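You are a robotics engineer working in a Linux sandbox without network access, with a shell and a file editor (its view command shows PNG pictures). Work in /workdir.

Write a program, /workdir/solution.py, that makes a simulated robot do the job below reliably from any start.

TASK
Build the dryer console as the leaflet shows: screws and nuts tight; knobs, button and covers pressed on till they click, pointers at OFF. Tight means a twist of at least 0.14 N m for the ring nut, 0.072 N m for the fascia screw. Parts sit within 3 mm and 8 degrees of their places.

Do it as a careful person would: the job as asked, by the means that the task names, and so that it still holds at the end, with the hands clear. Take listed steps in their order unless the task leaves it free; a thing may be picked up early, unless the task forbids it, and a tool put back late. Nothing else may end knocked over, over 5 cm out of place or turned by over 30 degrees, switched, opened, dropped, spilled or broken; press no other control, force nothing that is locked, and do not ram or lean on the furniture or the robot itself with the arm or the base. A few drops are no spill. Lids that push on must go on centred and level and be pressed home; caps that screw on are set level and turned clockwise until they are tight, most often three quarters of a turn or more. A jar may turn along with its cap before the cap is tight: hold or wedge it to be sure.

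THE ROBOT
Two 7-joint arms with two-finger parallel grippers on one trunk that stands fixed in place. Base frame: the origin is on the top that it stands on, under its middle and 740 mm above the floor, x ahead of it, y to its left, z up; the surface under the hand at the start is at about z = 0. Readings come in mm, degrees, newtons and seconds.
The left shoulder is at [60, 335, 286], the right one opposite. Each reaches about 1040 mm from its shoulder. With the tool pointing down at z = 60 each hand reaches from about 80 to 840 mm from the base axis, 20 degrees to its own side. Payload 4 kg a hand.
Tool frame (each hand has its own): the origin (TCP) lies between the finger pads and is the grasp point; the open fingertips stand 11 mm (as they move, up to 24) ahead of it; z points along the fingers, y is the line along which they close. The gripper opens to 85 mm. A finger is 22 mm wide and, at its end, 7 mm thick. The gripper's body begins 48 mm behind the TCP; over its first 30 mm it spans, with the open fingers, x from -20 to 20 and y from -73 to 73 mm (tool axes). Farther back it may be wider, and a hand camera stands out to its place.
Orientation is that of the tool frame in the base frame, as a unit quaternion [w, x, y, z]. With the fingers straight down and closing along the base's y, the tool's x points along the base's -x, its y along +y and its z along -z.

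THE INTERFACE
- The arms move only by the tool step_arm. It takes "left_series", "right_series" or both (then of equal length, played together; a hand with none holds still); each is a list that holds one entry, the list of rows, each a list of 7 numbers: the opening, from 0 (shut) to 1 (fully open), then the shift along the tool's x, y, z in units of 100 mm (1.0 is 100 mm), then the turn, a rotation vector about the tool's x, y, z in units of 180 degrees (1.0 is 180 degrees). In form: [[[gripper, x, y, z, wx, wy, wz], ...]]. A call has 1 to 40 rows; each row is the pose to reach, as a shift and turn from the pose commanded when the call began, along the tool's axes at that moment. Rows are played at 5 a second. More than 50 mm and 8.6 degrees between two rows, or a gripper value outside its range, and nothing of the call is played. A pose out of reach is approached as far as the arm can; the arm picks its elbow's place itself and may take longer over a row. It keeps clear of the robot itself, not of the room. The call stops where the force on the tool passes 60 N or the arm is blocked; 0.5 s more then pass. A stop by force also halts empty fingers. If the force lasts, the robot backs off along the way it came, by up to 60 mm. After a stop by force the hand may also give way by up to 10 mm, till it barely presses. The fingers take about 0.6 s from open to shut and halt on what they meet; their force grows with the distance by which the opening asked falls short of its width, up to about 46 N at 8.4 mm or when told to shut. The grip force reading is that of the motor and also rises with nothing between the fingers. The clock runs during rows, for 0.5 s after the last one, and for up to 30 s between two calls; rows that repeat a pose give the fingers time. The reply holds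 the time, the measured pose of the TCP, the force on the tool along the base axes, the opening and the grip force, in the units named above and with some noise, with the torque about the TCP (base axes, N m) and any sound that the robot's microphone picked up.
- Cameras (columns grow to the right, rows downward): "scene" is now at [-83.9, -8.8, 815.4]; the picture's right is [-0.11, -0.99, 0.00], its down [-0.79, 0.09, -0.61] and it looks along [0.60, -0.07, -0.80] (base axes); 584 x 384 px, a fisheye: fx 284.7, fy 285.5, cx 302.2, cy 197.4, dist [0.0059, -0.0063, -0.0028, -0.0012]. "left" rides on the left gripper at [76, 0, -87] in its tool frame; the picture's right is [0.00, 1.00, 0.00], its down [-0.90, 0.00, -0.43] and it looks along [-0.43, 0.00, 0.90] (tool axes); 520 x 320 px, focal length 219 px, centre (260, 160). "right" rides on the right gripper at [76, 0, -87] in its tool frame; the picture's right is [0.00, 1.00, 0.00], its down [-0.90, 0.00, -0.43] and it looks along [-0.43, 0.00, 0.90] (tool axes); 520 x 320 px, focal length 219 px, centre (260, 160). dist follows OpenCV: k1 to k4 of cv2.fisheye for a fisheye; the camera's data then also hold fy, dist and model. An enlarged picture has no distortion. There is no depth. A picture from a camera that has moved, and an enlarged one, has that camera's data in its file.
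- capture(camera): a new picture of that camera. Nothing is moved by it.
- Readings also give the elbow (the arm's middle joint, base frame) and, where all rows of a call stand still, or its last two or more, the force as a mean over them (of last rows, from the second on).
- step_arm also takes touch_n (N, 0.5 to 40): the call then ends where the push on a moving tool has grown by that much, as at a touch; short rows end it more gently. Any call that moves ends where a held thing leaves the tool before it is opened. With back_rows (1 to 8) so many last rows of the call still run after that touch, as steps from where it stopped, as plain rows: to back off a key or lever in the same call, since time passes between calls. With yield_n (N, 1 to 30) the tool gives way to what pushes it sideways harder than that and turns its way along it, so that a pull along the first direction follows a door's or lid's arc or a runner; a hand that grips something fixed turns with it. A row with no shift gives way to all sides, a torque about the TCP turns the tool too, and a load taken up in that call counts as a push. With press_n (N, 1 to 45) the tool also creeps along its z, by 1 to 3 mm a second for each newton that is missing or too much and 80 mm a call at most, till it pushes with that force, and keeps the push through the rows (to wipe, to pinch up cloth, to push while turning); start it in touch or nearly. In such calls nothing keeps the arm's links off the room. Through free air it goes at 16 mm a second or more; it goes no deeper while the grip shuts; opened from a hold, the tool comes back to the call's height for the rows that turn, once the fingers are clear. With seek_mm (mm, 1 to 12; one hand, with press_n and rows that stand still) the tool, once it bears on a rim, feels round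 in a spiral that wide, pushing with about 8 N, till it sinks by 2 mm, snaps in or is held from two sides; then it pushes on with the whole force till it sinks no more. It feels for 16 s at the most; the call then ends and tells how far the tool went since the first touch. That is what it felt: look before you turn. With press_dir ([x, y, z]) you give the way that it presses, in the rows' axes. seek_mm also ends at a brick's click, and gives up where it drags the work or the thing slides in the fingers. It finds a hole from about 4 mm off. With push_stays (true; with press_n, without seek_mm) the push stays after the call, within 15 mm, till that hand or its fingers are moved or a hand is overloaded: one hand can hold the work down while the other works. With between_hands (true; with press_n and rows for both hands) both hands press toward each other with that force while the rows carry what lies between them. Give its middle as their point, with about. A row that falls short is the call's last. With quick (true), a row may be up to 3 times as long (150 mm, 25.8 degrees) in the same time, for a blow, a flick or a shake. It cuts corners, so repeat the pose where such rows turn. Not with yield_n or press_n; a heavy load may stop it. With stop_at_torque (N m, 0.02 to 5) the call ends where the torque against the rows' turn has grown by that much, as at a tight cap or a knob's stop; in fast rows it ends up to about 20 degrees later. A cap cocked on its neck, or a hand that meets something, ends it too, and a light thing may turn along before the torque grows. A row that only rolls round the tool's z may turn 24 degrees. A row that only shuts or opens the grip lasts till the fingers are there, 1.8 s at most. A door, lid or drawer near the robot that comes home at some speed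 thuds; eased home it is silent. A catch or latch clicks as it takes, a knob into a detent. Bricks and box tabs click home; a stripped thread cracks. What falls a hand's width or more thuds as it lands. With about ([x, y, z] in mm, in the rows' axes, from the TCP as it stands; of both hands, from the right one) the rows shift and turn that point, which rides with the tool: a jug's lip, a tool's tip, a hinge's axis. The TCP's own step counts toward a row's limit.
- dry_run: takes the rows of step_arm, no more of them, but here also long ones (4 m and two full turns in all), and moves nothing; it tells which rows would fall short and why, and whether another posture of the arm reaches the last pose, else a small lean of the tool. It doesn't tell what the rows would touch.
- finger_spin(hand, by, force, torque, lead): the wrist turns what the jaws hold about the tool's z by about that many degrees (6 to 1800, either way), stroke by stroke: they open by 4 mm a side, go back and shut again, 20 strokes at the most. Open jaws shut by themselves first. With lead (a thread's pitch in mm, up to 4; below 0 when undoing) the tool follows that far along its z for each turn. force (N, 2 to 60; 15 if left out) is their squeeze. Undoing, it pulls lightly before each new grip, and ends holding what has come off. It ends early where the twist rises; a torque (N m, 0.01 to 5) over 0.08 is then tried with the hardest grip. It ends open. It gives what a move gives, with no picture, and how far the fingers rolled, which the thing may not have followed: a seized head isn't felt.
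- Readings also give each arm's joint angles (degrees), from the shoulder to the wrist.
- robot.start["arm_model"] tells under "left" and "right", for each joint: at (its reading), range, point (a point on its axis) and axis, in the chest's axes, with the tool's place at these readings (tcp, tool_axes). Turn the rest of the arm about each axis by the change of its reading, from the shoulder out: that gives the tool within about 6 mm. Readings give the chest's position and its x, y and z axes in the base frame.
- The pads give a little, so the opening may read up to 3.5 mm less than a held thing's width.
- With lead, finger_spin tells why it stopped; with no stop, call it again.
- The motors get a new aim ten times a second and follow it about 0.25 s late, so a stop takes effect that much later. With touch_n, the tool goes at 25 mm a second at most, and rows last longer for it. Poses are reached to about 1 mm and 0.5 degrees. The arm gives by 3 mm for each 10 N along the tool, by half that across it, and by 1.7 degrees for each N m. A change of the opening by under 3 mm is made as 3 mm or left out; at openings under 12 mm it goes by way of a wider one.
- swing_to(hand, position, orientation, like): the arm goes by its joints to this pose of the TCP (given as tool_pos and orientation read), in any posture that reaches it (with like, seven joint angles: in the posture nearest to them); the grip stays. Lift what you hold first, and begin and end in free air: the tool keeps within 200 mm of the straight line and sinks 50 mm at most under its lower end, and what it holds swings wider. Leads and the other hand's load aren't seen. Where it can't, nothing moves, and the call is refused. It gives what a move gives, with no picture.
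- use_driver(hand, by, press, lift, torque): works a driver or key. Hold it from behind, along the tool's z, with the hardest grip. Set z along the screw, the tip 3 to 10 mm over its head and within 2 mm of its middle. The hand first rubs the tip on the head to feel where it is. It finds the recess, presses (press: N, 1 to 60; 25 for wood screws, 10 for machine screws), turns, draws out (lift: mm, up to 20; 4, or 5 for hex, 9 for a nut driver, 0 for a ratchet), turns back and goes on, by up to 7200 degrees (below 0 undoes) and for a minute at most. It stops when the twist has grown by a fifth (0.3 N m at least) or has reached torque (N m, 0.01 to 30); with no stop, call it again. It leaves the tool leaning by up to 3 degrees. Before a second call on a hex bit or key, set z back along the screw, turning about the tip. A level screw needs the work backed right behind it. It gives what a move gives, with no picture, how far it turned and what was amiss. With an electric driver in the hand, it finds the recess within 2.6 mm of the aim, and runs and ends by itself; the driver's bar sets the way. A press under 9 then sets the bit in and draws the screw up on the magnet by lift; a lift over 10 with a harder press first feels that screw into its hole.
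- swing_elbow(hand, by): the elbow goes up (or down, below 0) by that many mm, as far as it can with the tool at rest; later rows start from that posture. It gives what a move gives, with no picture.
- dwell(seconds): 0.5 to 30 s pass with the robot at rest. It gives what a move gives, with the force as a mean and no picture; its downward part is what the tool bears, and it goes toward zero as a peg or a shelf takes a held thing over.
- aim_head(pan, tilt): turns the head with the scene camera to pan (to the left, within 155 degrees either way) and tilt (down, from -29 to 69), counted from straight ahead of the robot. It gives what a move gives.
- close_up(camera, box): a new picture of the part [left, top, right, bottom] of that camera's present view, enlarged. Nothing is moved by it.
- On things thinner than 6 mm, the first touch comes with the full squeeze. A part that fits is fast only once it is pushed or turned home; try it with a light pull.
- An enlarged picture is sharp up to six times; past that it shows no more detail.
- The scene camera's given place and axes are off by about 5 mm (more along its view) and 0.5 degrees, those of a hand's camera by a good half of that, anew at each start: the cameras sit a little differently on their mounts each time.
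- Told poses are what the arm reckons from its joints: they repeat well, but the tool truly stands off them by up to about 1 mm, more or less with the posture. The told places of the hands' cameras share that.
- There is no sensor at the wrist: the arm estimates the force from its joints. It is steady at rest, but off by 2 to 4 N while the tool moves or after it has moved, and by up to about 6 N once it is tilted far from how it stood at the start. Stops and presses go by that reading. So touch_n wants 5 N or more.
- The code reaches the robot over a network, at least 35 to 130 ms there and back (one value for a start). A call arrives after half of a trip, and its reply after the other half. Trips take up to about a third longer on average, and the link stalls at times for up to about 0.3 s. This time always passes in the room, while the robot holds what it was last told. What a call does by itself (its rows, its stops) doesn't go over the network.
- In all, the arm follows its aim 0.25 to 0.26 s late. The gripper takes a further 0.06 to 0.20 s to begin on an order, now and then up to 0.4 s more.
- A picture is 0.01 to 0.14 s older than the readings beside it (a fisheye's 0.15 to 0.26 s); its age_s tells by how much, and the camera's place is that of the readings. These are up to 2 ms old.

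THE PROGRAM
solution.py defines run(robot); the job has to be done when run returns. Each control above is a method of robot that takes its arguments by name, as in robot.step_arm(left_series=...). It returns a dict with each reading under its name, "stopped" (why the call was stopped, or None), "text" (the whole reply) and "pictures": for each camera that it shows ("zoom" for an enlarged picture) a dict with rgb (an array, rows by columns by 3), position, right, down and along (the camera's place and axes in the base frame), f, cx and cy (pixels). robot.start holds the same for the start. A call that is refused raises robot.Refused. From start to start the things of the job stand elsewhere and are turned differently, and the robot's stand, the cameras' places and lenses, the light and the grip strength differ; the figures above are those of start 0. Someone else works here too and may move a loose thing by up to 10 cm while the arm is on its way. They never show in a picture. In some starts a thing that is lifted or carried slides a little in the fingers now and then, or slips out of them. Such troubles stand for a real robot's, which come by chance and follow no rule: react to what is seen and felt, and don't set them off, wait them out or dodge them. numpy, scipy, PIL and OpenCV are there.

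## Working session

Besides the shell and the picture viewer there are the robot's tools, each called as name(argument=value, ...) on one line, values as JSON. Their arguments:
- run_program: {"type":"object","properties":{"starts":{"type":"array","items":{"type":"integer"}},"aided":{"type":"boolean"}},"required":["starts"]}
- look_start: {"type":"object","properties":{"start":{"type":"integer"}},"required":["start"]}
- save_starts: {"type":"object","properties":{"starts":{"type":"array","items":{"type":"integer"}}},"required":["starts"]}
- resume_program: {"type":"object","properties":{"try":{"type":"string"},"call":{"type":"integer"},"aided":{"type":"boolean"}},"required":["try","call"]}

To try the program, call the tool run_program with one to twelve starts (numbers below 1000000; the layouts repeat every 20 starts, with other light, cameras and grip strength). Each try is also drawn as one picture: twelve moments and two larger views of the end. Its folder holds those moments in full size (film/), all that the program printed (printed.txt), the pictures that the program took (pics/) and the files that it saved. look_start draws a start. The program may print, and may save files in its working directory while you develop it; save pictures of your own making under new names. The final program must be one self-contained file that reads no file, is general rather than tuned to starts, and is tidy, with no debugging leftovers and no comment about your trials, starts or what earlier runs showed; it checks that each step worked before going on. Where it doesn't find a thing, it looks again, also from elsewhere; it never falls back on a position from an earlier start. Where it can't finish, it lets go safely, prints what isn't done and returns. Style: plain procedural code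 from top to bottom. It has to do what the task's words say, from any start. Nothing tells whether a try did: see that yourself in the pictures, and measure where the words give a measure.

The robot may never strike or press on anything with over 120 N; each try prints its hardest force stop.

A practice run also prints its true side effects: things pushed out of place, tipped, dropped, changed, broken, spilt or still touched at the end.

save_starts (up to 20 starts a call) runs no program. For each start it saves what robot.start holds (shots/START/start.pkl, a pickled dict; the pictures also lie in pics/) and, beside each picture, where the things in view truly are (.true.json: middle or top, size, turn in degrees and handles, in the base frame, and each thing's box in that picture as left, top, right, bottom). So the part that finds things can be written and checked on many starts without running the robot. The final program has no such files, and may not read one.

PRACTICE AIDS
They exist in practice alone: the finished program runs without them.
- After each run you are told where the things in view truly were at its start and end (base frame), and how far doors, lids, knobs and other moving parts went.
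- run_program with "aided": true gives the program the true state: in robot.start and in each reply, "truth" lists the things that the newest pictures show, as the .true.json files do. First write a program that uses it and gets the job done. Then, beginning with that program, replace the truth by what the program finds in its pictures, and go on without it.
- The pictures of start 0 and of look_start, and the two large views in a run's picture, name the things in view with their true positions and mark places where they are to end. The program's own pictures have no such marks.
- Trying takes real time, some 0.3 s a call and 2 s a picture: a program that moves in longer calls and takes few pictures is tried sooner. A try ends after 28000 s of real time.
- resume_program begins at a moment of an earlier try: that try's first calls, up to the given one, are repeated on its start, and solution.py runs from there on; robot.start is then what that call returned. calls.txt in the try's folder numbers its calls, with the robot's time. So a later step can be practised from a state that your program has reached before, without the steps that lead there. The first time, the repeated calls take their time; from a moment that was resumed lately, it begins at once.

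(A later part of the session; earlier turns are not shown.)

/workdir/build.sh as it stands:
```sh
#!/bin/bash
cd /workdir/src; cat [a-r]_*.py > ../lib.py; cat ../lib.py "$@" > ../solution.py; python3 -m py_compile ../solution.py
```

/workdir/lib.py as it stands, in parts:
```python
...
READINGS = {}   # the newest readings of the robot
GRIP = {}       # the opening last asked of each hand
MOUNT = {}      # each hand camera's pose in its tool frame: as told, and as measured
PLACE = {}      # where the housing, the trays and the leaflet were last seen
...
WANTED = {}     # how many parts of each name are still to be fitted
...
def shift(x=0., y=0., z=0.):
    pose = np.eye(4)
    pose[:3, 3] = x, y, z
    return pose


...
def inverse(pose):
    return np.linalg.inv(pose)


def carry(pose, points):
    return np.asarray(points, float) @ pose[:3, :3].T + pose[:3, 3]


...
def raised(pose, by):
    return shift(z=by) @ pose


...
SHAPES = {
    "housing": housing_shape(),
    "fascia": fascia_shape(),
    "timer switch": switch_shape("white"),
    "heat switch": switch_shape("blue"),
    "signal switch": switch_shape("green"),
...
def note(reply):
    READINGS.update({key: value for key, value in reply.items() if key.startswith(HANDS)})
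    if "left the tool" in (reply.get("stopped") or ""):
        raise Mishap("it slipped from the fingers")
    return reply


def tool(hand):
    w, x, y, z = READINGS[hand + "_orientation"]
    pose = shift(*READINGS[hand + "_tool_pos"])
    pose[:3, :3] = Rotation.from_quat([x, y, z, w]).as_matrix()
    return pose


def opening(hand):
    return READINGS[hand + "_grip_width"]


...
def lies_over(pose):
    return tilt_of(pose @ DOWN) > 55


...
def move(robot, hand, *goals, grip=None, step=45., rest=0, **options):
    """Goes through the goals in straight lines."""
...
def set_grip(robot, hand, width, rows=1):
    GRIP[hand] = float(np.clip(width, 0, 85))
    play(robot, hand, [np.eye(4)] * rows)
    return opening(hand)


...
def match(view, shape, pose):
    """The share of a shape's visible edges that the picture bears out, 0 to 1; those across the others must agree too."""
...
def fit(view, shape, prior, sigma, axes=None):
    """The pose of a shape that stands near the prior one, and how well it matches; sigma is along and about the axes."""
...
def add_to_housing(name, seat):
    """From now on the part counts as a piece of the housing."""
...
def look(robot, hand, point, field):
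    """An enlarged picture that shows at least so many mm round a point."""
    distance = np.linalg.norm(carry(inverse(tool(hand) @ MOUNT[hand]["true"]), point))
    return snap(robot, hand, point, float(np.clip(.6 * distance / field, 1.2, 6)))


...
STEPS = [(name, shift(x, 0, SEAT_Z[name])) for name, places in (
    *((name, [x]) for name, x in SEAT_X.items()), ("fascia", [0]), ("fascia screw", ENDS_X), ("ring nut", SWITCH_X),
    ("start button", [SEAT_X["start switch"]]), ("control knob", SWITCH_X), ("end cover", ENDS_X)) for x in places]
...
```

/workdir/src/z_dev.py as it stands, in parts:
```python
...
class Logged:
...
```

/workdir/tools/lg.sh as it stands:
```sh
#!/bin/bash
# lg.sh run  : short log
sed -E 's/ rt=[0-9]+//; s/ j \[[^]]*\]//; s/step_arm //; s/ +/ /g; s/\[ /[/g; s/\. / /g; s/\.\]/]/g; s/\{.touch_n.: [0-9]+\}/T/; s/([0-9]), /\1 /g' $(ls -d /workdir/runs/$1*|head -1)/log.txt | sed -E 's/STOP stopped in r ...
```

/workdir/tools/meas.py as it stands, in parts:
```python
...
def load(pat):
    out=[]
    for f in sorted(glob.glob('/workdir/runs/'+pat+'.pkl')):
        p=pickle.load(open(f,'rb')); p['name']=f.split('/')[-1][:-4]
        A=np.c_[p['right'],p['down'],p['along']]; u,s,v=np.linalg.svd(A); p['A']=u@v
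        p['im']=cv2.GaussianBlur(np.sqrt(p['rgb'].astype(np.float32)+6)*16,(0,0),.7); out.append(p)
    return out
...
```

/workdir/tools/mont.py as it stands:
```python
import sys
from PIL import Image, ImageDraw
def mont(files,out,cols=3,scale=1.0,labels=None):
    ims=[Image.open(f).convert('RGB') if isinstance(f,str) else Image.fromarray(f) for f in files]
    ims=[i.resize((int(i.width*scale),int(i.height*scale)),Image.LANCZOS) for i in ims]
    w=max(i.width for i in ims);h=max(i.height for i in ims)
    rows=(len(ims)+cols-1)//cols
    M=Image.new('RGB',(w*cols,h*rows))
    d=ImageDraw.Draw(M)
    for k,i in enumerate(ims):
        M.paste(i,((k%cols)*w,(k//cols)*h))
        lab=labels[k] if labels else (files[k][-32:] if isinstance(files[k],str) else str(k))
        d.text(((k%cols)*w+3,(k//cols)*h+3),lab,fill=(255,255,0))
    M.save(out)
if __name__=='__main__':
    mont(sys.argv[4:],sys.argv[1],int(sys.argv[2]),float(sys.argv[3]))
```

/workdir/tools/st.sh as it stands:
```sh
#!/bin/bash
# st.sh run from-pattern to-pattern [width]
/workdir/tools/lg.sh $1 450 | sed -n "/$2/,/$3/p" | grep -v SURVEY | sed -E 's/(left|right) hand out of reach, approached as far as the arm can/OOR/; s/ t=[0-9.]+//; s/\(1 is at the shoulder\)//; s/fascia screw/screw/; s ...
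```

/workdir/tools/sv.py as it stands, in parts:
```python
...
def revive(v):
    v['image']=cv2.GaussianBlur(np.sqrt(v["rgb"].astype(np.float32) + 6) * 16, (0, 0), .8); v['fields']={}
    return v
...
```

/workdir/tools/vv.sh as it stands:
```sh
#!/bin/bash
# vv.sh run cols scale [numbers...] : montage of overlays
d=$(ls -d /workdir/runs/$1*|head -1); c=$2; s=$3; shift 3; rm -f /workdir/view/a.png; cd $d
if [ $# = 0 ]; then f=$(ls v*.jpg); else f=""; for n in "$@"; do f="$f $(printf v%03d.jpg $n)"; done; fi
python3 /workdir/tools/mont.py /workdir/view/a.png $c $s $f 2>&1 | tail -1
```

```bash
cd /workdir && tools/st.sh 029_start17 "^220 " "has left its seat" 135 | grep -v "post q\|swing\|run_down" | head -40; tools/vv.sh 029_start17 3 .9 40 41 46 62 63 64 65 66
```

```text
220 feel_down<line_up r 1 T [467.7 -399.3 64.9] F [0.4 1.3 1.6] w 8.8 45.7 
 fit v061 screw q=0.68 [476.3 -383.3 41.2 0 -0.7 -118.6] d [0 0 -0 0 -0.5 0 ] 
 fit v061 screw q=0.69 [476.3 -383.3 41.2 0 -0.7 -118.6] d [-0 0 0 0 -0.5 0 ] W
 fit v061 housing q=0.64 [472.7 -171.9 0 -0.2 -0.2 91 ] d [-0.8 1.1 0 -0.2 -0 0.1] 
222 lower r 1 [467.4 -400.0 63.6] F [0.5 0.5 1.1] w 8.8 45.9 
223 feel_down<lower r 1 T [467.6 -400.3 62.4] F [0.8 0.1 1.3] w 8.8 45.3 TOUCH 
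224 lower r 1 [467.6 -400.5 64.5] F [1.0 0.7 0.6] w 8.8 45.7 
225 lower r 1 [468.5 -399.0 65.4] F [1.0 1.7 0.9] w 8.8 45.3 
226 feel_down<lower r 1 T [468.8 -400.1 62.3] F [2.1 0.3 2.8] w 8.8 46.0 TOUCH 
227 lower r 1 [467.8 -400.0 64.7] F [1.3 0.3 1.2] w 8.8 45.2 
228 lower r 1 [467.2 -400.2 65.2] F [1.4 1.0 0.4] w 8.8 46.1 
229 feel_down<lower r 1 T [466.8 -400.0 62.1] F [0.8 0.4 0.6] w 8.8 46.1 TOUCH 
230 lower r 1 [467.0 -400.0 64.4] F [1.1 0.5 -0.1] w 8.8 46.0 
231 lower r 1 [466.4 -399.0 64.7] F [0.8 -0.6 0.2] w 8.8 46.2 
232 feel_down<lower r 1 T [467.7 -398.8 62.1] F [-0.1 1.3 1.3] w 8.8 45.9 TOUCH 
233 lower r 1 [467.7 -398.7 64.3] F [0.5 2.0 0.8] w 8.8 46.1 
234 lower r 1 [467.0 -400.8 65.3] F [0.5 2.0 -0.2] w 8.8 46.2 
235 feel_down<lower r 1 T [467.3 -400.2 62.0] F [0.7 1.8 1.2] w 8.8 46.1 TOUCH 
236 lower r 1 [466.4 -401.6 64.6] F [0.7 1.8 0.4] w 8.8 46.0 
237 lower r 1 [468.7 -399.1 64.4] F [0.4 0.9 0.4] w 8.8 45.7 
238 feel_down<lower r 1 T [468.7 -399.1 62.3] F [1.5 0.6 2.5] w 8.8 45.0 TOUCH 
239 lower r 1 [468.8 -398.9 64.3] F [1.5 1.1 1.5] w 8.8 45.9 
240 lower r 1 [467.0 -400.7 65.5] F [0.5 1.0 0.8] w 8.8 45.6 
241 feel_down<lower r 1 T [466.9 -401.1 62.0] F [1.3 -0.4 2.6] w 8.8 45.7 TOUCH 
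242 lower r 1 [466.7 -400.9 64.3] F [0.9 0.2 0.7] w 8.8 45.8 
243 lower r 1 [466.4 -398.8 64.6] F [0.9 0.4 1.3] w 8.8 46.2 
244 feel_down<lower r 1 T [466.7 -398.7 62.1] F [1.0 1.1 1.6] w 8.8 45.6 TOUCH 
245 lower r 1 [466.6 -398.8 64.1] F [1.1 0.9 0.1] w 8.8 45.6 
246 lower r 1 [467.6 -401.4 64.6] F [0.3 0.7 0.7] w 8.8 45.6 
247 feel_down<lower r 1 T [468.7 -400.8 62.0] F [0.0 1.0 1.1] w 8.8 45.9 TOUCH 
248 lower r 1 [468.8 -400.9 64.0] F [0.4 0.7 0.1] w 8.8 45.8 
249 lower r 1 [469.5 -400.7 65.0] F [0.0 0.6 0.3] w 8.8 45.5 
250 feel_down<lower r 1 T [469.5 -399.7 62.0] F [0.4 0.9 0.8] w 8.8 45.3 TOUCH 
251 lower r 1 [469.5 -399.9 64.0] F [-0.2 1.0 -0.2] w 8.8 46.0 
252 lower r 1 [465.3 -400.9 65.1] F [1.5 1.1 0.6] w 8.8 46.1 
253 feel_down<lower r 1 T [466.1 -400.5 57.3] F [0.7 0.5 0.5] w 8.8 45.8 TOUCH 
254 feel_down<lower r 1 T [466.0 -400.5 57.1] F [2.1 0.6 5.8] w 8.8 45.3 
 fit v062 screw q=0.81 [474.5 -384.4 33.6 0.1 0.1 -117.1] d [-0 -0 0.1 -0.2 -0 -0 ] 
256 release r 2 [465.6 -400.4 57.2] F [0.7 0.6 0.4] w 16.8 0.1 
257 release r 2 [465.3 -399.5 99.4] F [0.2 0.8 0.9] w 16.8 0.0 
```

View /workdir/view/a.png

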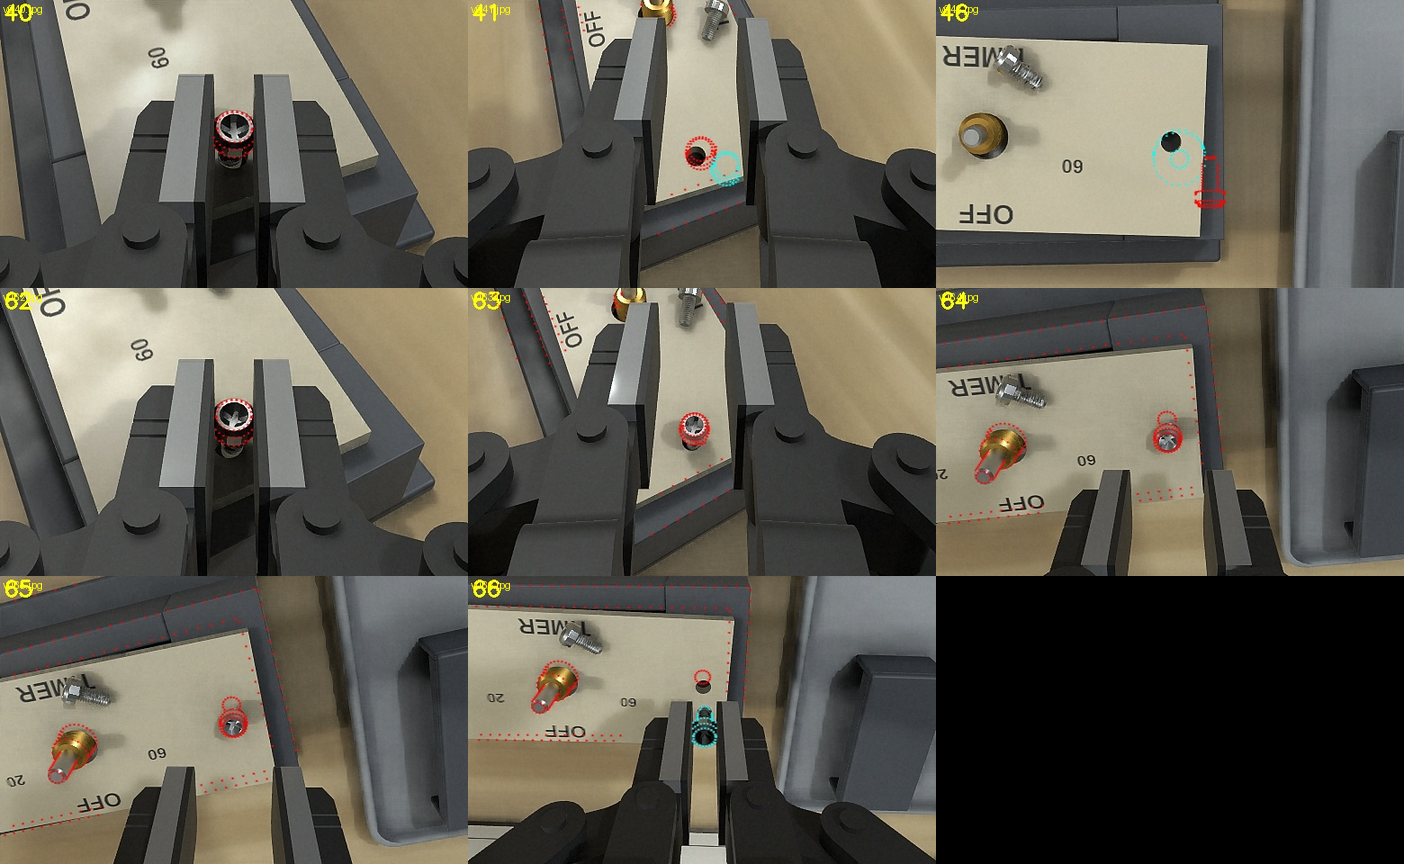

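```bash
cd /workdir && tools/st.sh 029_start17 "^257 " "no grip" 135 | grep -v "post q\|swing\|run_down\|lower r" | head -32; tools/vv.sh 029_start17 2 1.3 60 61 63 39
```

```text
257 release r 2 [465.3 -399.5 99.4] F [0.2 0.8 0.9] w 16.8 0.0 
 fit v063 housing q=0.65 [472.9 -171.6 -0.7 -0.1 -0 90.9] d [0.3 0.3 -0.7 -0.1 0 -0.1] 
 fit v063 screw q=0.78 [474 -383.7 32.3 0.1 -0.1 -119.1] d [1.3 -2 0 0 0 0 ] 
259 stand_up<travel r 2 [465.0 -399.5 150.2] F [0.7 0.7 1.0] w 16.8 0.1 
263 travel<hand_over r 3 [473.4 -383.3 101.2] F [0.0 0.0 1.3] w 19.6 0.1 
 fit v064 housing q=0.48 [471.8 -171.7 1.1 -0.1 -0.2 91.6] d [-0.1 -1.1 0.9 -0.2 -0 0.6] 
 fit v064 screw q=0.74 [474.2 -383.6 34 0.3 -0.1 -118.4] d [0.2 -0.9 0.1 0 0 0 ] 
!! MISHAP it has left its seat
265 back_off<back_off r 1 [473.6 -383.8 115.8] F [1.0 -0.5 0.1] w 19.6 0.0 
 plan right w 20.7 lean 0 hand [474 -384 65 167 0 -0] target [-212 0 28 0 0 165] 0.4s
266 travel<approach r 1 [473.5 -384.0 110.1] F [-0.1 -0.2 1.3] w 19.6 0.0 
 fit v065 housing q=0.49 [471.9 -171.8 0.8 -0.3 -0.3 91.5] d [-0.1 0.2 0.7 -0.4 -0 -0 ] 
 fit v065 screw q=0.69 [474.1 -383.6 33.8 0.5 -0.2 -118.5] d [0 -0.1 0 0 0 -0 ] 
 plan right w 20.7 lean 0 hand [474 -384 65 167 0 0] target [-212 0 28 0 0 165] 0.3s
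268 take r 1 [474.7 -383.2 77.8] F [1.4 -0.4 1.1] w 19.6 0.0 
269 feel_down<take r 1 T [473.6 -383.6 65.2] F [-0.5 0.8 1.3] w 19.6 0.0 
270 take r 1 [473.6 -383.5 65.1] F [-0.3 0.7 1.4] w 8.8 46.2 
271 travel<line_up r 2 [477.0 -384.6 94.3] F [0.2 0.6 -0.2] w 8.8 45.6 
 fit v066 screw q=0.63 [478.3 -384.7 63.3 0.9 -0.6 -103.2] d [0.3 0 -0.2 0.1 0.7 0 ] 
 fit v066 screw q=0.63 [478 -384.7 63 1 -0.7 -103.2] d [0 0 0.2 0 0.8 0 ] W
 fit v066 housing q=0.51 [472.1 -171.8 0.8 -0 -0.1 91.5] d [-0 0.1 0.6 -0.1 -0 -0.1] 
273 feel_down<line_up r 1 T [476.8 -383.6 74.3] F [0.3 -0.1 1.7] w 8.8 45.7 
 fit v067 screw q=0.50 [477.7 -383.9 43.5 -0.8 0.5 -103.2] d [0.1 -0 -0.1 0 -0.8 -0 ] 
 fit v067 screw q=0.50 [477.5 -383.9 43.3 -0.8 0.5 -103.2] d [0 -0 0 0 -0.8 -0 ] W
 fit v067 housing q=0.50 [472.5 -171.5 0.3 0 0.1 91.2] d [0.3 0.7 0.4 0.1 0 -0.3] 
 fit v068 screw q=0.66 [474.6 -383.8 33.9 0.4 -0.2 -101.5] d [-0 -0 0.5 0.5 0.2 0 ] 
309 release r 2 [474.8 -384.2 63.2] F [1.0 0.3 3.5] w 17.6 0.0 
310 release r 2 [473.9 -383.7 108.2] F [0.1 0.1 0.3] w 17.6 0.0 
 fit v069 housing q=0.50 [472.1 -171.9 0.7 -0.1 -0.2 91.5] d [-0.4 -0.7 0.5 -0.2 -0 0.3] 
 fit v069 screw q=0.58 [474.4 -384.1 33.6 0.3 -0.1 -103.5] d [1 -3 0 0.1 0 0 ] 
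 fit v069 screw q=0.59 [473.4 -384 31 2.1 0 -103.5] d [1.1 -4.1 -2.6 0.9 1.4 0 ] W
 plan right w 20.7 lean 0 hand [474 -384 65 182 0 -0] target [-212 0 28 0 0 165] 0.3s
```

View /workdir/view/a.png

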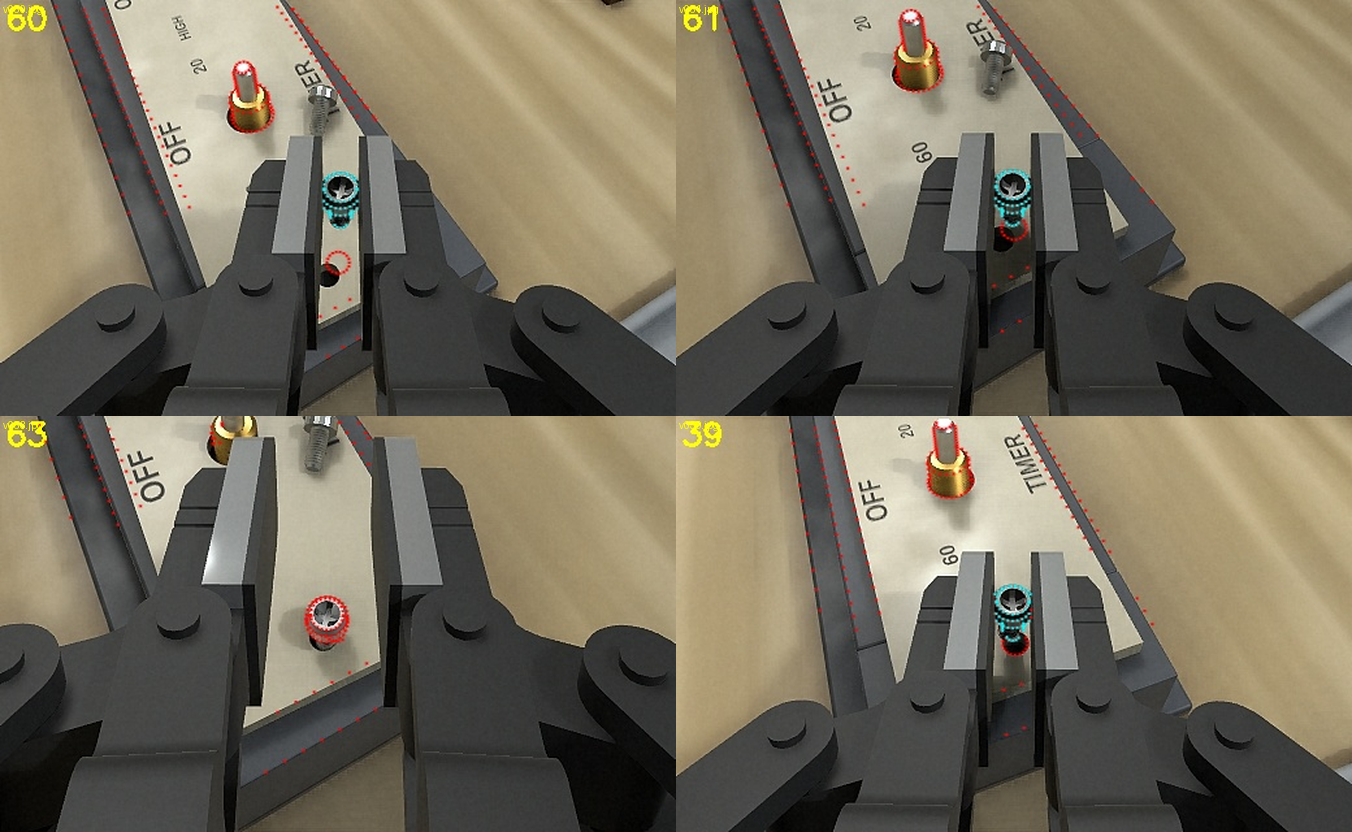

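```bash
cd /workdir && sed -n 172,180p runs/029_start17/calls.txt | cut -c1-150; cat > src/t_a.py <<'E'
def run(robot):
    import glob
    s=_pickle.load(open("/workdir/runs/029_start17/s07.pkl","rb")); MOUNT.update(s["MOUNT"]); PLACE.update(s["PLACE"]); READINGS.update(s["READINGS"])
    robot=Logged(robot); note(robot.start); GRIP.update(left=85,right=0); h="right"
    p=[475,-383,40]; n=[0]
    def pic():
        n[0]+=1; cv2.imwrite(f"v{n[0]:03d}.jpg",look(robot,h,p,45)["rgb"][...,::-1])
    pic(); set_grip(robot,h,opening(h)+8,2); pic()
    move(robot,h,raised(tool(h),44.9)); pic()
E
./build.sh z_dev.py t_a.py
```

```text
172 225.8 s step_arm
173 227.3 s step_arm
174 228.1 s step_arm
175 228.2 s close_up
176 229.8 s step_arm
177 230.6 s step_arm
178 230.7 s close_up
179 231.6 s step_arm
180 232.4 s step_arm
```

resume_program(try="029_start17", call=175)

```text
start 17: the program ran to its end; ended at 231 s after 5 calls; force stops 0; side effects: none; picture: runs/030_start17/film.png
truly, at the start (base frame, mm): console housing middle [471.0, -171.0, 17.0], turned 91.0 degrees; timer switch middle [592.0, -562.0, 32.0], turned 90.0 degrees; heat switch middle [520.0, -562.0, 32.0], turned 90.0 degrees; signal switch middle [664.0, -562.0, 32.0], turned 90.0 degrees; buzzer middle [667.0, -477.0, 17.0], turned 90.0 degrees; time display middle [592.0, -477.0, 21.0], turned 90.0 degrees; start switch middle [523.0, -477.0, 26.0], turned 90.0 degrees; console fascia middle [681.0, -169.0, 19.0], turned 86.0 degrees; ring nut middle [684.0, 189.0, 8.0], turned 84.0 degrees; control knob middle [678.0, 132.0, 17.0], turned 84.0 degrees; ring nut middle [618.0, 195.0, 8.0], turned 84.0 degrees; control knob middle [613.0, 139.0, 17.0], turned 84.0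 degrees; ring nut middle [553.0, 202.0, 8.0], turned 84.0 degrees; control knob middle [547.0, 145.0, 17.0], turned 84.0 degrees; start button middle [483.0, 180.0, 11.0], turned 55.0 degrees; fascia screw middle [361.0, 202.0, 4.0], turned -15.0 degrees
truly, at the end (base frame, mm): console housing middle [472.0, -171.0, 17.0], turned 91.0 degrees; timer switch middle [473.0, -326.0, 33.0], turned 92.0 degrees; heat switch middle [471.0, -253.0, 33.0], turned 91.0 degrees; signal switch middle [470.0, -180.0, 33.0], turned 91.0 degrees; buzzer middle [471.0, -124.0, 18.0], turned 103.0 degrees; time display middle [467.0, -63.0, 22.0], turned 91.0 degrees; start switch middle [469.0, -3.0, 27.0], turned 92.0 degrees; console fascia middle [473.0, -171.0, 36.0], turned 91.0 degrees; ring nut middle [684.0, 189.0, 8.0], turned 84.0 degrees; control knob middle [678.0, 132.0, 17.0], turned 84.0 degrees; ring nut middle [618.0, 195.0, 8.0], turned 84.0 degrees; control knob middle [613.0, 139.0, 17.0], turned 84.0 degrees; ring nut middle [553.0, 202.0, 8.0], turned 84.0 degrees; control knob middle [547.0, 145.0, 17.0], turned 84.0 degrees; start button middle [483.0, 180.0, 11.0], turned 55.0 degrees; fascia screw middle [477.0, -383.0, 39.0], turned -124.0 degrees
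```

```bash
cd /workdir && tools/lg.sh 030_start17 | cut -c1-120; tools/vv.sh 030_start17 3 .8
```

```text
2 t=229.9 run<<module> r 2 [469.7 -401.2 56.7] F [-0.2 0.1 1.7] w 17.6 0.1 
4 t=230.7 run<<module> r 1 [469.0 -401.7 99.3] F [0.9 0.5 0.7] w 17.6 0.0 
```

View /workdir/view/a.png

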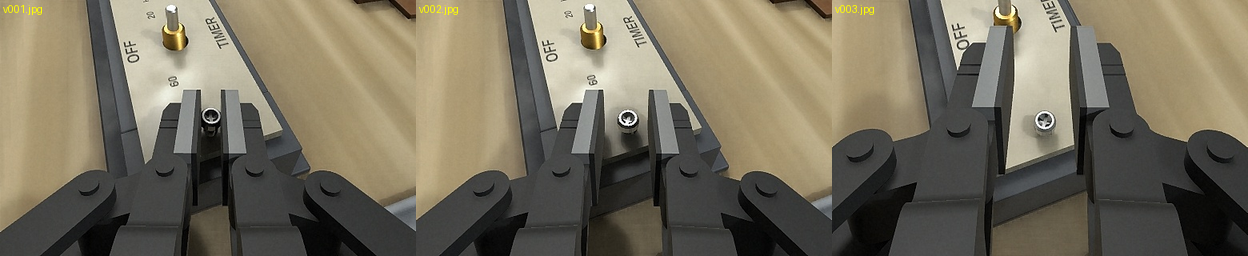

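```bash
cd /workdir && cat > /tmp/d3.py <<'E'
import sys,re; sys.path.insert(0,'/workdir/tools')
from sv import *
np.set_printoptions(precision=1,suppress=True,linewidth=200)
for n,_ in STEPS: WANTED[n]=3
for n,seat in STEPS[:7]: add_to_housing(n,seat)
H=SHAPES['housing']; H['edges']=H['edges'][:-len(SHAPES['fascia']['edges'])]
rows=[]
for d in sorted(glob.glob('/workdir/runs/'+sys.argv[1]+'*')):
    on=0; c=0
    for l in open(d+'/log.txt'):
        if l.startswith('== step'): on=l.split()[2] in '78'
        m=re.match(r'\s+fit (v\d+) housing q=([\d.]+) \[(.*)\] d \[(.*)\] $',l.rstrip('\n'))
        if m and on and c<14:
            c+=1
            v=revive(pickle.load(open(f'{d}/{m[1]}.pkl','rb')))
            name,prior,sigma,axes,pose,q,covers,_=[f for f in v['fits'] if f[0]=='housing'][0]; v['covers']=covers
            p2,q2=fit(v,H,prior,sigma,axes)
            p3,q3=fit(v,SHAPES['fascia'],p2@shift(z=33),[1.5,1.5,.05,.02,.02,.3],axes)
            pt=axes[:3,3]; X=carry(inverse(pose),pt)[0]; a=np.array([X,0,38.])
            e=lambda P:carry(inverse(pose),carry(P,a))
            rows.append((d[-7:],m[1],round(X),int(lies_over(v['tool'])),q,q2,q3,e(p2),e(p3@shift(z=-33))))
for lo in (0,1):
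    R=[r for r in rows if r[3]==lo]
    print(lo,len(R),[np.percentile([100*r[i] for r in R],[0,10,50]) for i in (4,5,6)],'sd H',np.std([r[7] for r in R],0),'sd F-H',np.std([r[8]-r[7] for r in R],0))
for r in rows:
    if r[5]<.45 or np.linalg.norm((r[7]-r[8])[:2])>1.5: print(*r[:4],'%.2f %.2f %.2f'%r[4:7],r[7],r[8])
E
python3 /tmp/d3.py 029
```

```text
0 56 [array([47.7, 51.5, 63.3]), array([34.5, 65. , 77. ]), array([45.6, 52.7, 77.4])] sd H [179.    0.5   0.5] sd F-H [0.7 1.3 0. ]
1 52 [array([56.2, 63.6, 75.6]), array([52.1, 70.5, 80.4]), array([39.3, 73.1, 79.9])] sd H [206.1   0.7   0.6] sd F-H [0.6 1.1 0. ]
start10 v044 139 0 0.73 0.79 0.76 [138.1  -0.4  37.4] [140.1   0.   37.5]
start10 v045 142 0 0.64 0.85 0.79 [141.7  -0.   38.2] [143.6   0.9  38.2]
start10 v046 141 0 0.63 0.79 0.78 [141.2  -0.9  37. ] [142.5   0.1  37. ]
start10 v050 213 1 0.78 0.80 0.85 [213.3   0.4  38.9] [214.6  -0.4  38.9]
start10 v052 211 0 0.61 0.83 0.76 [211.2  -0.1  38. ] [212.4   1.1  38. ]
start12 v049 -7 0 0.61 0.67 0.78 [-9.4  0.6 37. ] [-7.8 -0.4 37.1]
start12 v050 -7 0 0.56 0.87 0.76 [-8.9  1.1 37.2] [-7.2 -0.3 37.2]
start12 v051 -7 0 0.63 0.83 0.80 [-8.7  0.6 37. ] [-7.1 -0.4 37. ]
start12 v052 -7 0 0.56 0.82 0.77 [-9.1  1.  37.2] [-7.2 -0.3 37.2]
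start12 v053 -7 0 0.58 0.87 0.77 [-9.2  0.8 37.1] [-7.1 -0.4 37.1]
start12 v054 -7 0 0.56 0.77 0.79 [-9.   1.  37.2] [-6.9 -0.3 37.2]
start12 v063 -6 0 0.80 0.34 0.80 [-4.5  0.8 39.2] [-5.3  0.1 39.1]
start13 v047 211 1 0.78 0.92 0.93 [209.1  -1.1  36.5] [210.    0.3  36.5]
start13 v048 212 1 0.63 0.83 0.85 [211.6  -1.2  38.7] [212.7  -0.1  38.7]
start13 v052 212 0 0.60 0.81 0.79 [211.8  -0.1  38.1] [212.9   1.1  38.1]
start15 v039 -212 1 0.71 0.73 0.81 [-210.1   -0.9   37.4] [-211.3    0.    37.5]
start15 v047 -212 0 0.58 0.67 0.78 [-212.3    0.    38.1] [-211.6    1.4   38.1]
start15 v050 139 0 0.57 0.75 0.70 [139.1   0.   38. ] [140.8   1.2  38. ]
start15 v051 141 0 0.62 0.85 0.74 [141.   -0.   37.9] [142.6   1.2  37.9]
start17 v041 -212 1 0.56 0.89 0.58 [-211.7   -0.1   38.1] [-213.1    4.4   38.1]
start17 v063 -212 1 0.65 0.90 0.49 [-212.5   -1.1   38.9] [-212.8    1.    38.9]
start17 v064 -212 0 0.48 0.64 0.46 [-211.9   -0.    37.9] [-211.6    2.7   37.9]
start17 v065 -212 0 0.49 0.68 0.48 [-211.8   -0.    38. ] [-211.3    2.8   38. ]
start17 v066 -212 0 0.51 0.70 0.58 [-212.     0.    37.9] [-212.3    4.4   38. ]
start17 v067 -212 0 0.50 0.65 0.46 [-212.5   -0.9   38.2] [-212.1    1.6   38.2]
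start17 v069 -212 0 0.50 0.65 0.50 [-211.7   -0.1   38.1] [-210.4    2.5   38.1]
start17 v070 -212 0 0.50 0.65 0.49 [-212.4   -0.    38.1] [-211.     2.5   38.1]
start17 v071 -212 0 0.53 0.69 0.58 [-211.8   -0.    38. ] [-210.8    4.    38. ]
start17 v072 -212 0 0.52 0.64 0.47 [-212.7   -0.8   38.2] [-212.8    1.4   38.2]
start19 v035 -212 1 0.71 0.83 0.82 [-211.6   -0.    37.9] [-211.9    1.5   38. ]
start19 v036 -212 1 0.67 0.72 0.79 [-212.1   -0.1   38. ] [-212.4    1.5   38. ]
start19 v047 211 0 0.66 0.85 0.81 [211.6   0.7  37.6] [213.    0.   37.6]
_start3 v044 211 1 0.62 0.82 0.80 [210.   -1.5  36.5] [210.6  -0.   36.6]
_start6 v053 213 1 0.69 0.95 0.88 [213.4   0.4  38.8] [214.   -1.1  38.8]
_start6 v055 212 0 0.60 0.85 0.79 [212.4   0.9  37.7] [213.6  -0.   37.7]
```

```bash
cd /workdir && tools/st.sh 029_start15 "== step 8" "XX" 135 | grep -v "post q\|swing\|W$\|lower [lr]\|q=0.[0-4].*\]$\|q=-" | head -50; tools/st.sh 029_start15 "== step 8" "MISHAP" 135 | grep "feel_down<lower" | awk '{print $6,$7,$8}' | tr '\n' ' '
```

```text
== step 8 screw call 289
 plan right w 20.7 lean 0 hand [293 113 25 282 0 0] target [150 0 40 0 -76 0] 0.1s
290 travel<approach r 20 [290.7 112.5 67.8] F [-0.9 -0.2 0.6] w 21.7 0.0 
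 speck v048 [292 117 4] q=0.68 [292.2 123.5 1.7 66.4 -53.8 85 ]
 plan right w 20.7 lean 0 hand [295 112 25 282 0 0] target [150 0 40 0 -76 0] 0.1s
292 take r 1 [295.3 111.6 44.7] F [-0.9 0.0 -0.2] w 21.7 0.0 
293 feel_down<take r 1 T [295.2 112.4 24.4] F [-0.9 -1.4 5.4] w 21.7 0.2 
294 take r 1 [293.4 113.1 24.6] F [-2.5 -1.1 6.6] w 8.7 39.9 
295 travel<line_up r 10 [483.2 -29.9 86.0] F [-0.3 -0.7 0.1] w 8.7 39.3 
 fit v049 screw q=0.48 [483.2 -19.2 63 56.2 -60.2 72.8] d [0.5 -0.1 -0.1 0 0 -0.1] 
 fit v049 housing q=0.54 [471.6 -169.6 -0.3 -0.3 -0.2 85.9] d [-1.6 0.7 -0.3 -0.3 0 -0.7] 
297 feel_down<line_up r 1 T [480.0 -30.6 67.9] F [-0.7 -0.7 0.7] w 8.7 39.8 
 fit v050 screw q=0.50 [480.6 -19.8 45.4 56.7 -60.7 71.8] d [0.8 -0.1 -0.3 0 0.7 -0.1] 
 fit v050 housing q=0.57 [473 -169.7 -0.1 -0.1 -0.1 86.3] d [0.1 -0.3 -0.2 -0.2 0 0.4] 
301 release r 2 [482.3 -30.8 62.6] F [-0.6 -1.1 0.3] w 16.7 0.0 
302 release r 1 [481.9 -30.7 108.1] F [-0.4 -0.2 -0.5] w 16.7 0.0 
 fit v051 housing q=0.62 [472.9 -169.1 0.1 -0.3 -0.2 86.4] d [0.6 0.5 -0.1 -0.3 0.1 0.1] 
!! MISHAP it isn't where it was
304 back_off<back_off r 1 [482.5 -30.1 114.9] F [-0.5 -1.2 -2.0] w 16.7 0.0 
305 travel<travel r 13 [468.9 -428.1 241.2] F [-0.1 0.8 -0.9] w 16.7 0.1 
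306 travel<overview l 16 [441.0 -28.6 310.2] F [-0.5 0.6 -2.1] w 85.1 0.0 
329 travel<overview r 5 [519.7 -329.4 309.9] F [-0.1 -0.9 1.6] w 85.1 0.1 
 speck v082 [406 -379 4] q=0.50 [411.1 -385.3 1.7 70.1 -51 89.8]
352 travel<overview r 8 [591.5 -540.4 249.1] F [-1.2 0.3 0.9] w 85.1 0.0 
375 travel<overview l 6 [340.5 100.4 309.0] F [1.7 0.6 -1.3] w 85.1 0.1 
 speck v104 [477 3 41] q=0.50 [486.3 -7.6 39.7 -39.6 -68.5 -50.6]
 speck v106 [479 -24 41] q=0.59 [479.9 -18.2 39.7 58.9 -58.9 75.3]
 speck v112 [439 61 4] q=0.61 [452.8 61.6 1.7 4 -75.9 5.1]
 plan left w 20.7 lean -8 hand [434 60 26 6 1 -8] target [212 0 28 0 0 -20] 0.0s
398 travel<approach l 19 [408.6 66.9 157.5] F [0.7 0.0 0.1] w 20.7 0.0 
399 travel<approach l 6 [426.8 58.9 70.2] F [0.0 0.3 -3.3] w 20.7 0.1 
 speck v120 [445 61 4] q=0.54 [452.7 62.1 1.7 8 -75.7 10.2]
 plan left w 20.7 lean -8 hand [434 58 26 12 2 -8] target [212 0 28 0 0 -20] 0.0s
401 take l 1 [433.9 57.9 45.0] F [-2.4 -0.8 -0.2] w 20.7 0.1 
402 feel_down<take l 1 T [433.8 58.9 28.8] F [-3.6 0.8 -2.0] w 20.7 0.1 TOUCH 
!! MISHAP the fingers came down on something
403 back_off<back_off l 2 [435.0 58.6 114.6] F [0.1 1.4 -0.4] w 20.7 0.0 
 plan left w 20.7 lean -8 hand [434 58 26 12 2 -8] target [212 0 28 0 0 -20] 0.0s
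404 travel<approach l 1 [427.6 56.4 70.9] F [1.3 -0.3 -1.5] w 20.7 0.1 
 speck v121 [445 60 4] q=0.59 [454.1 62.1 1.7 8 -75.7 10.2]
 plan left w 20.7 lean -8 hand [436 58 26 12 2 -8] target [212 0 28 0 0 -20] 0.0s
406 take l 1 [435.2 59.0 44.7] F [-1.8 0.1 -1.5] w 20.7 0.1 
407 feel_down<take l 1 T [435.3 58.7 30.5] F [-2.7 0.7 -1.1] w 20.7 0.0 TOUCH 
!! MISHAP the fingers came down on something
408 back_off<back_off l 2 [435.7 58.6 114.5] F [-0.9 -0.2 -2.3] w 20.7 0.1 
 plan left w 20.7 lean -8 hand [436 58 26 12 2 -8] target [212 0 28 0 0 -20] 0.0s
409 travel<approach l 1 [429.0 56.1 70.3] F [1.5 1.8 0.6] w 20.7 0.0 
 speck v122 [446 60 4] q=0.55 [455.9 62.3 1.7 8 -75.7 10.2]
 plan left w 20.7 lean -8 hand [437 58 26 12 2 -8] target [212 0 28 0 0 -20] 0.0s
411 take l 1 [436.8 58.6 44.9] F [-0.4 -1.3 -2.4] w 20.7 0.1 
[482.3 -30.8 62.5] 
```

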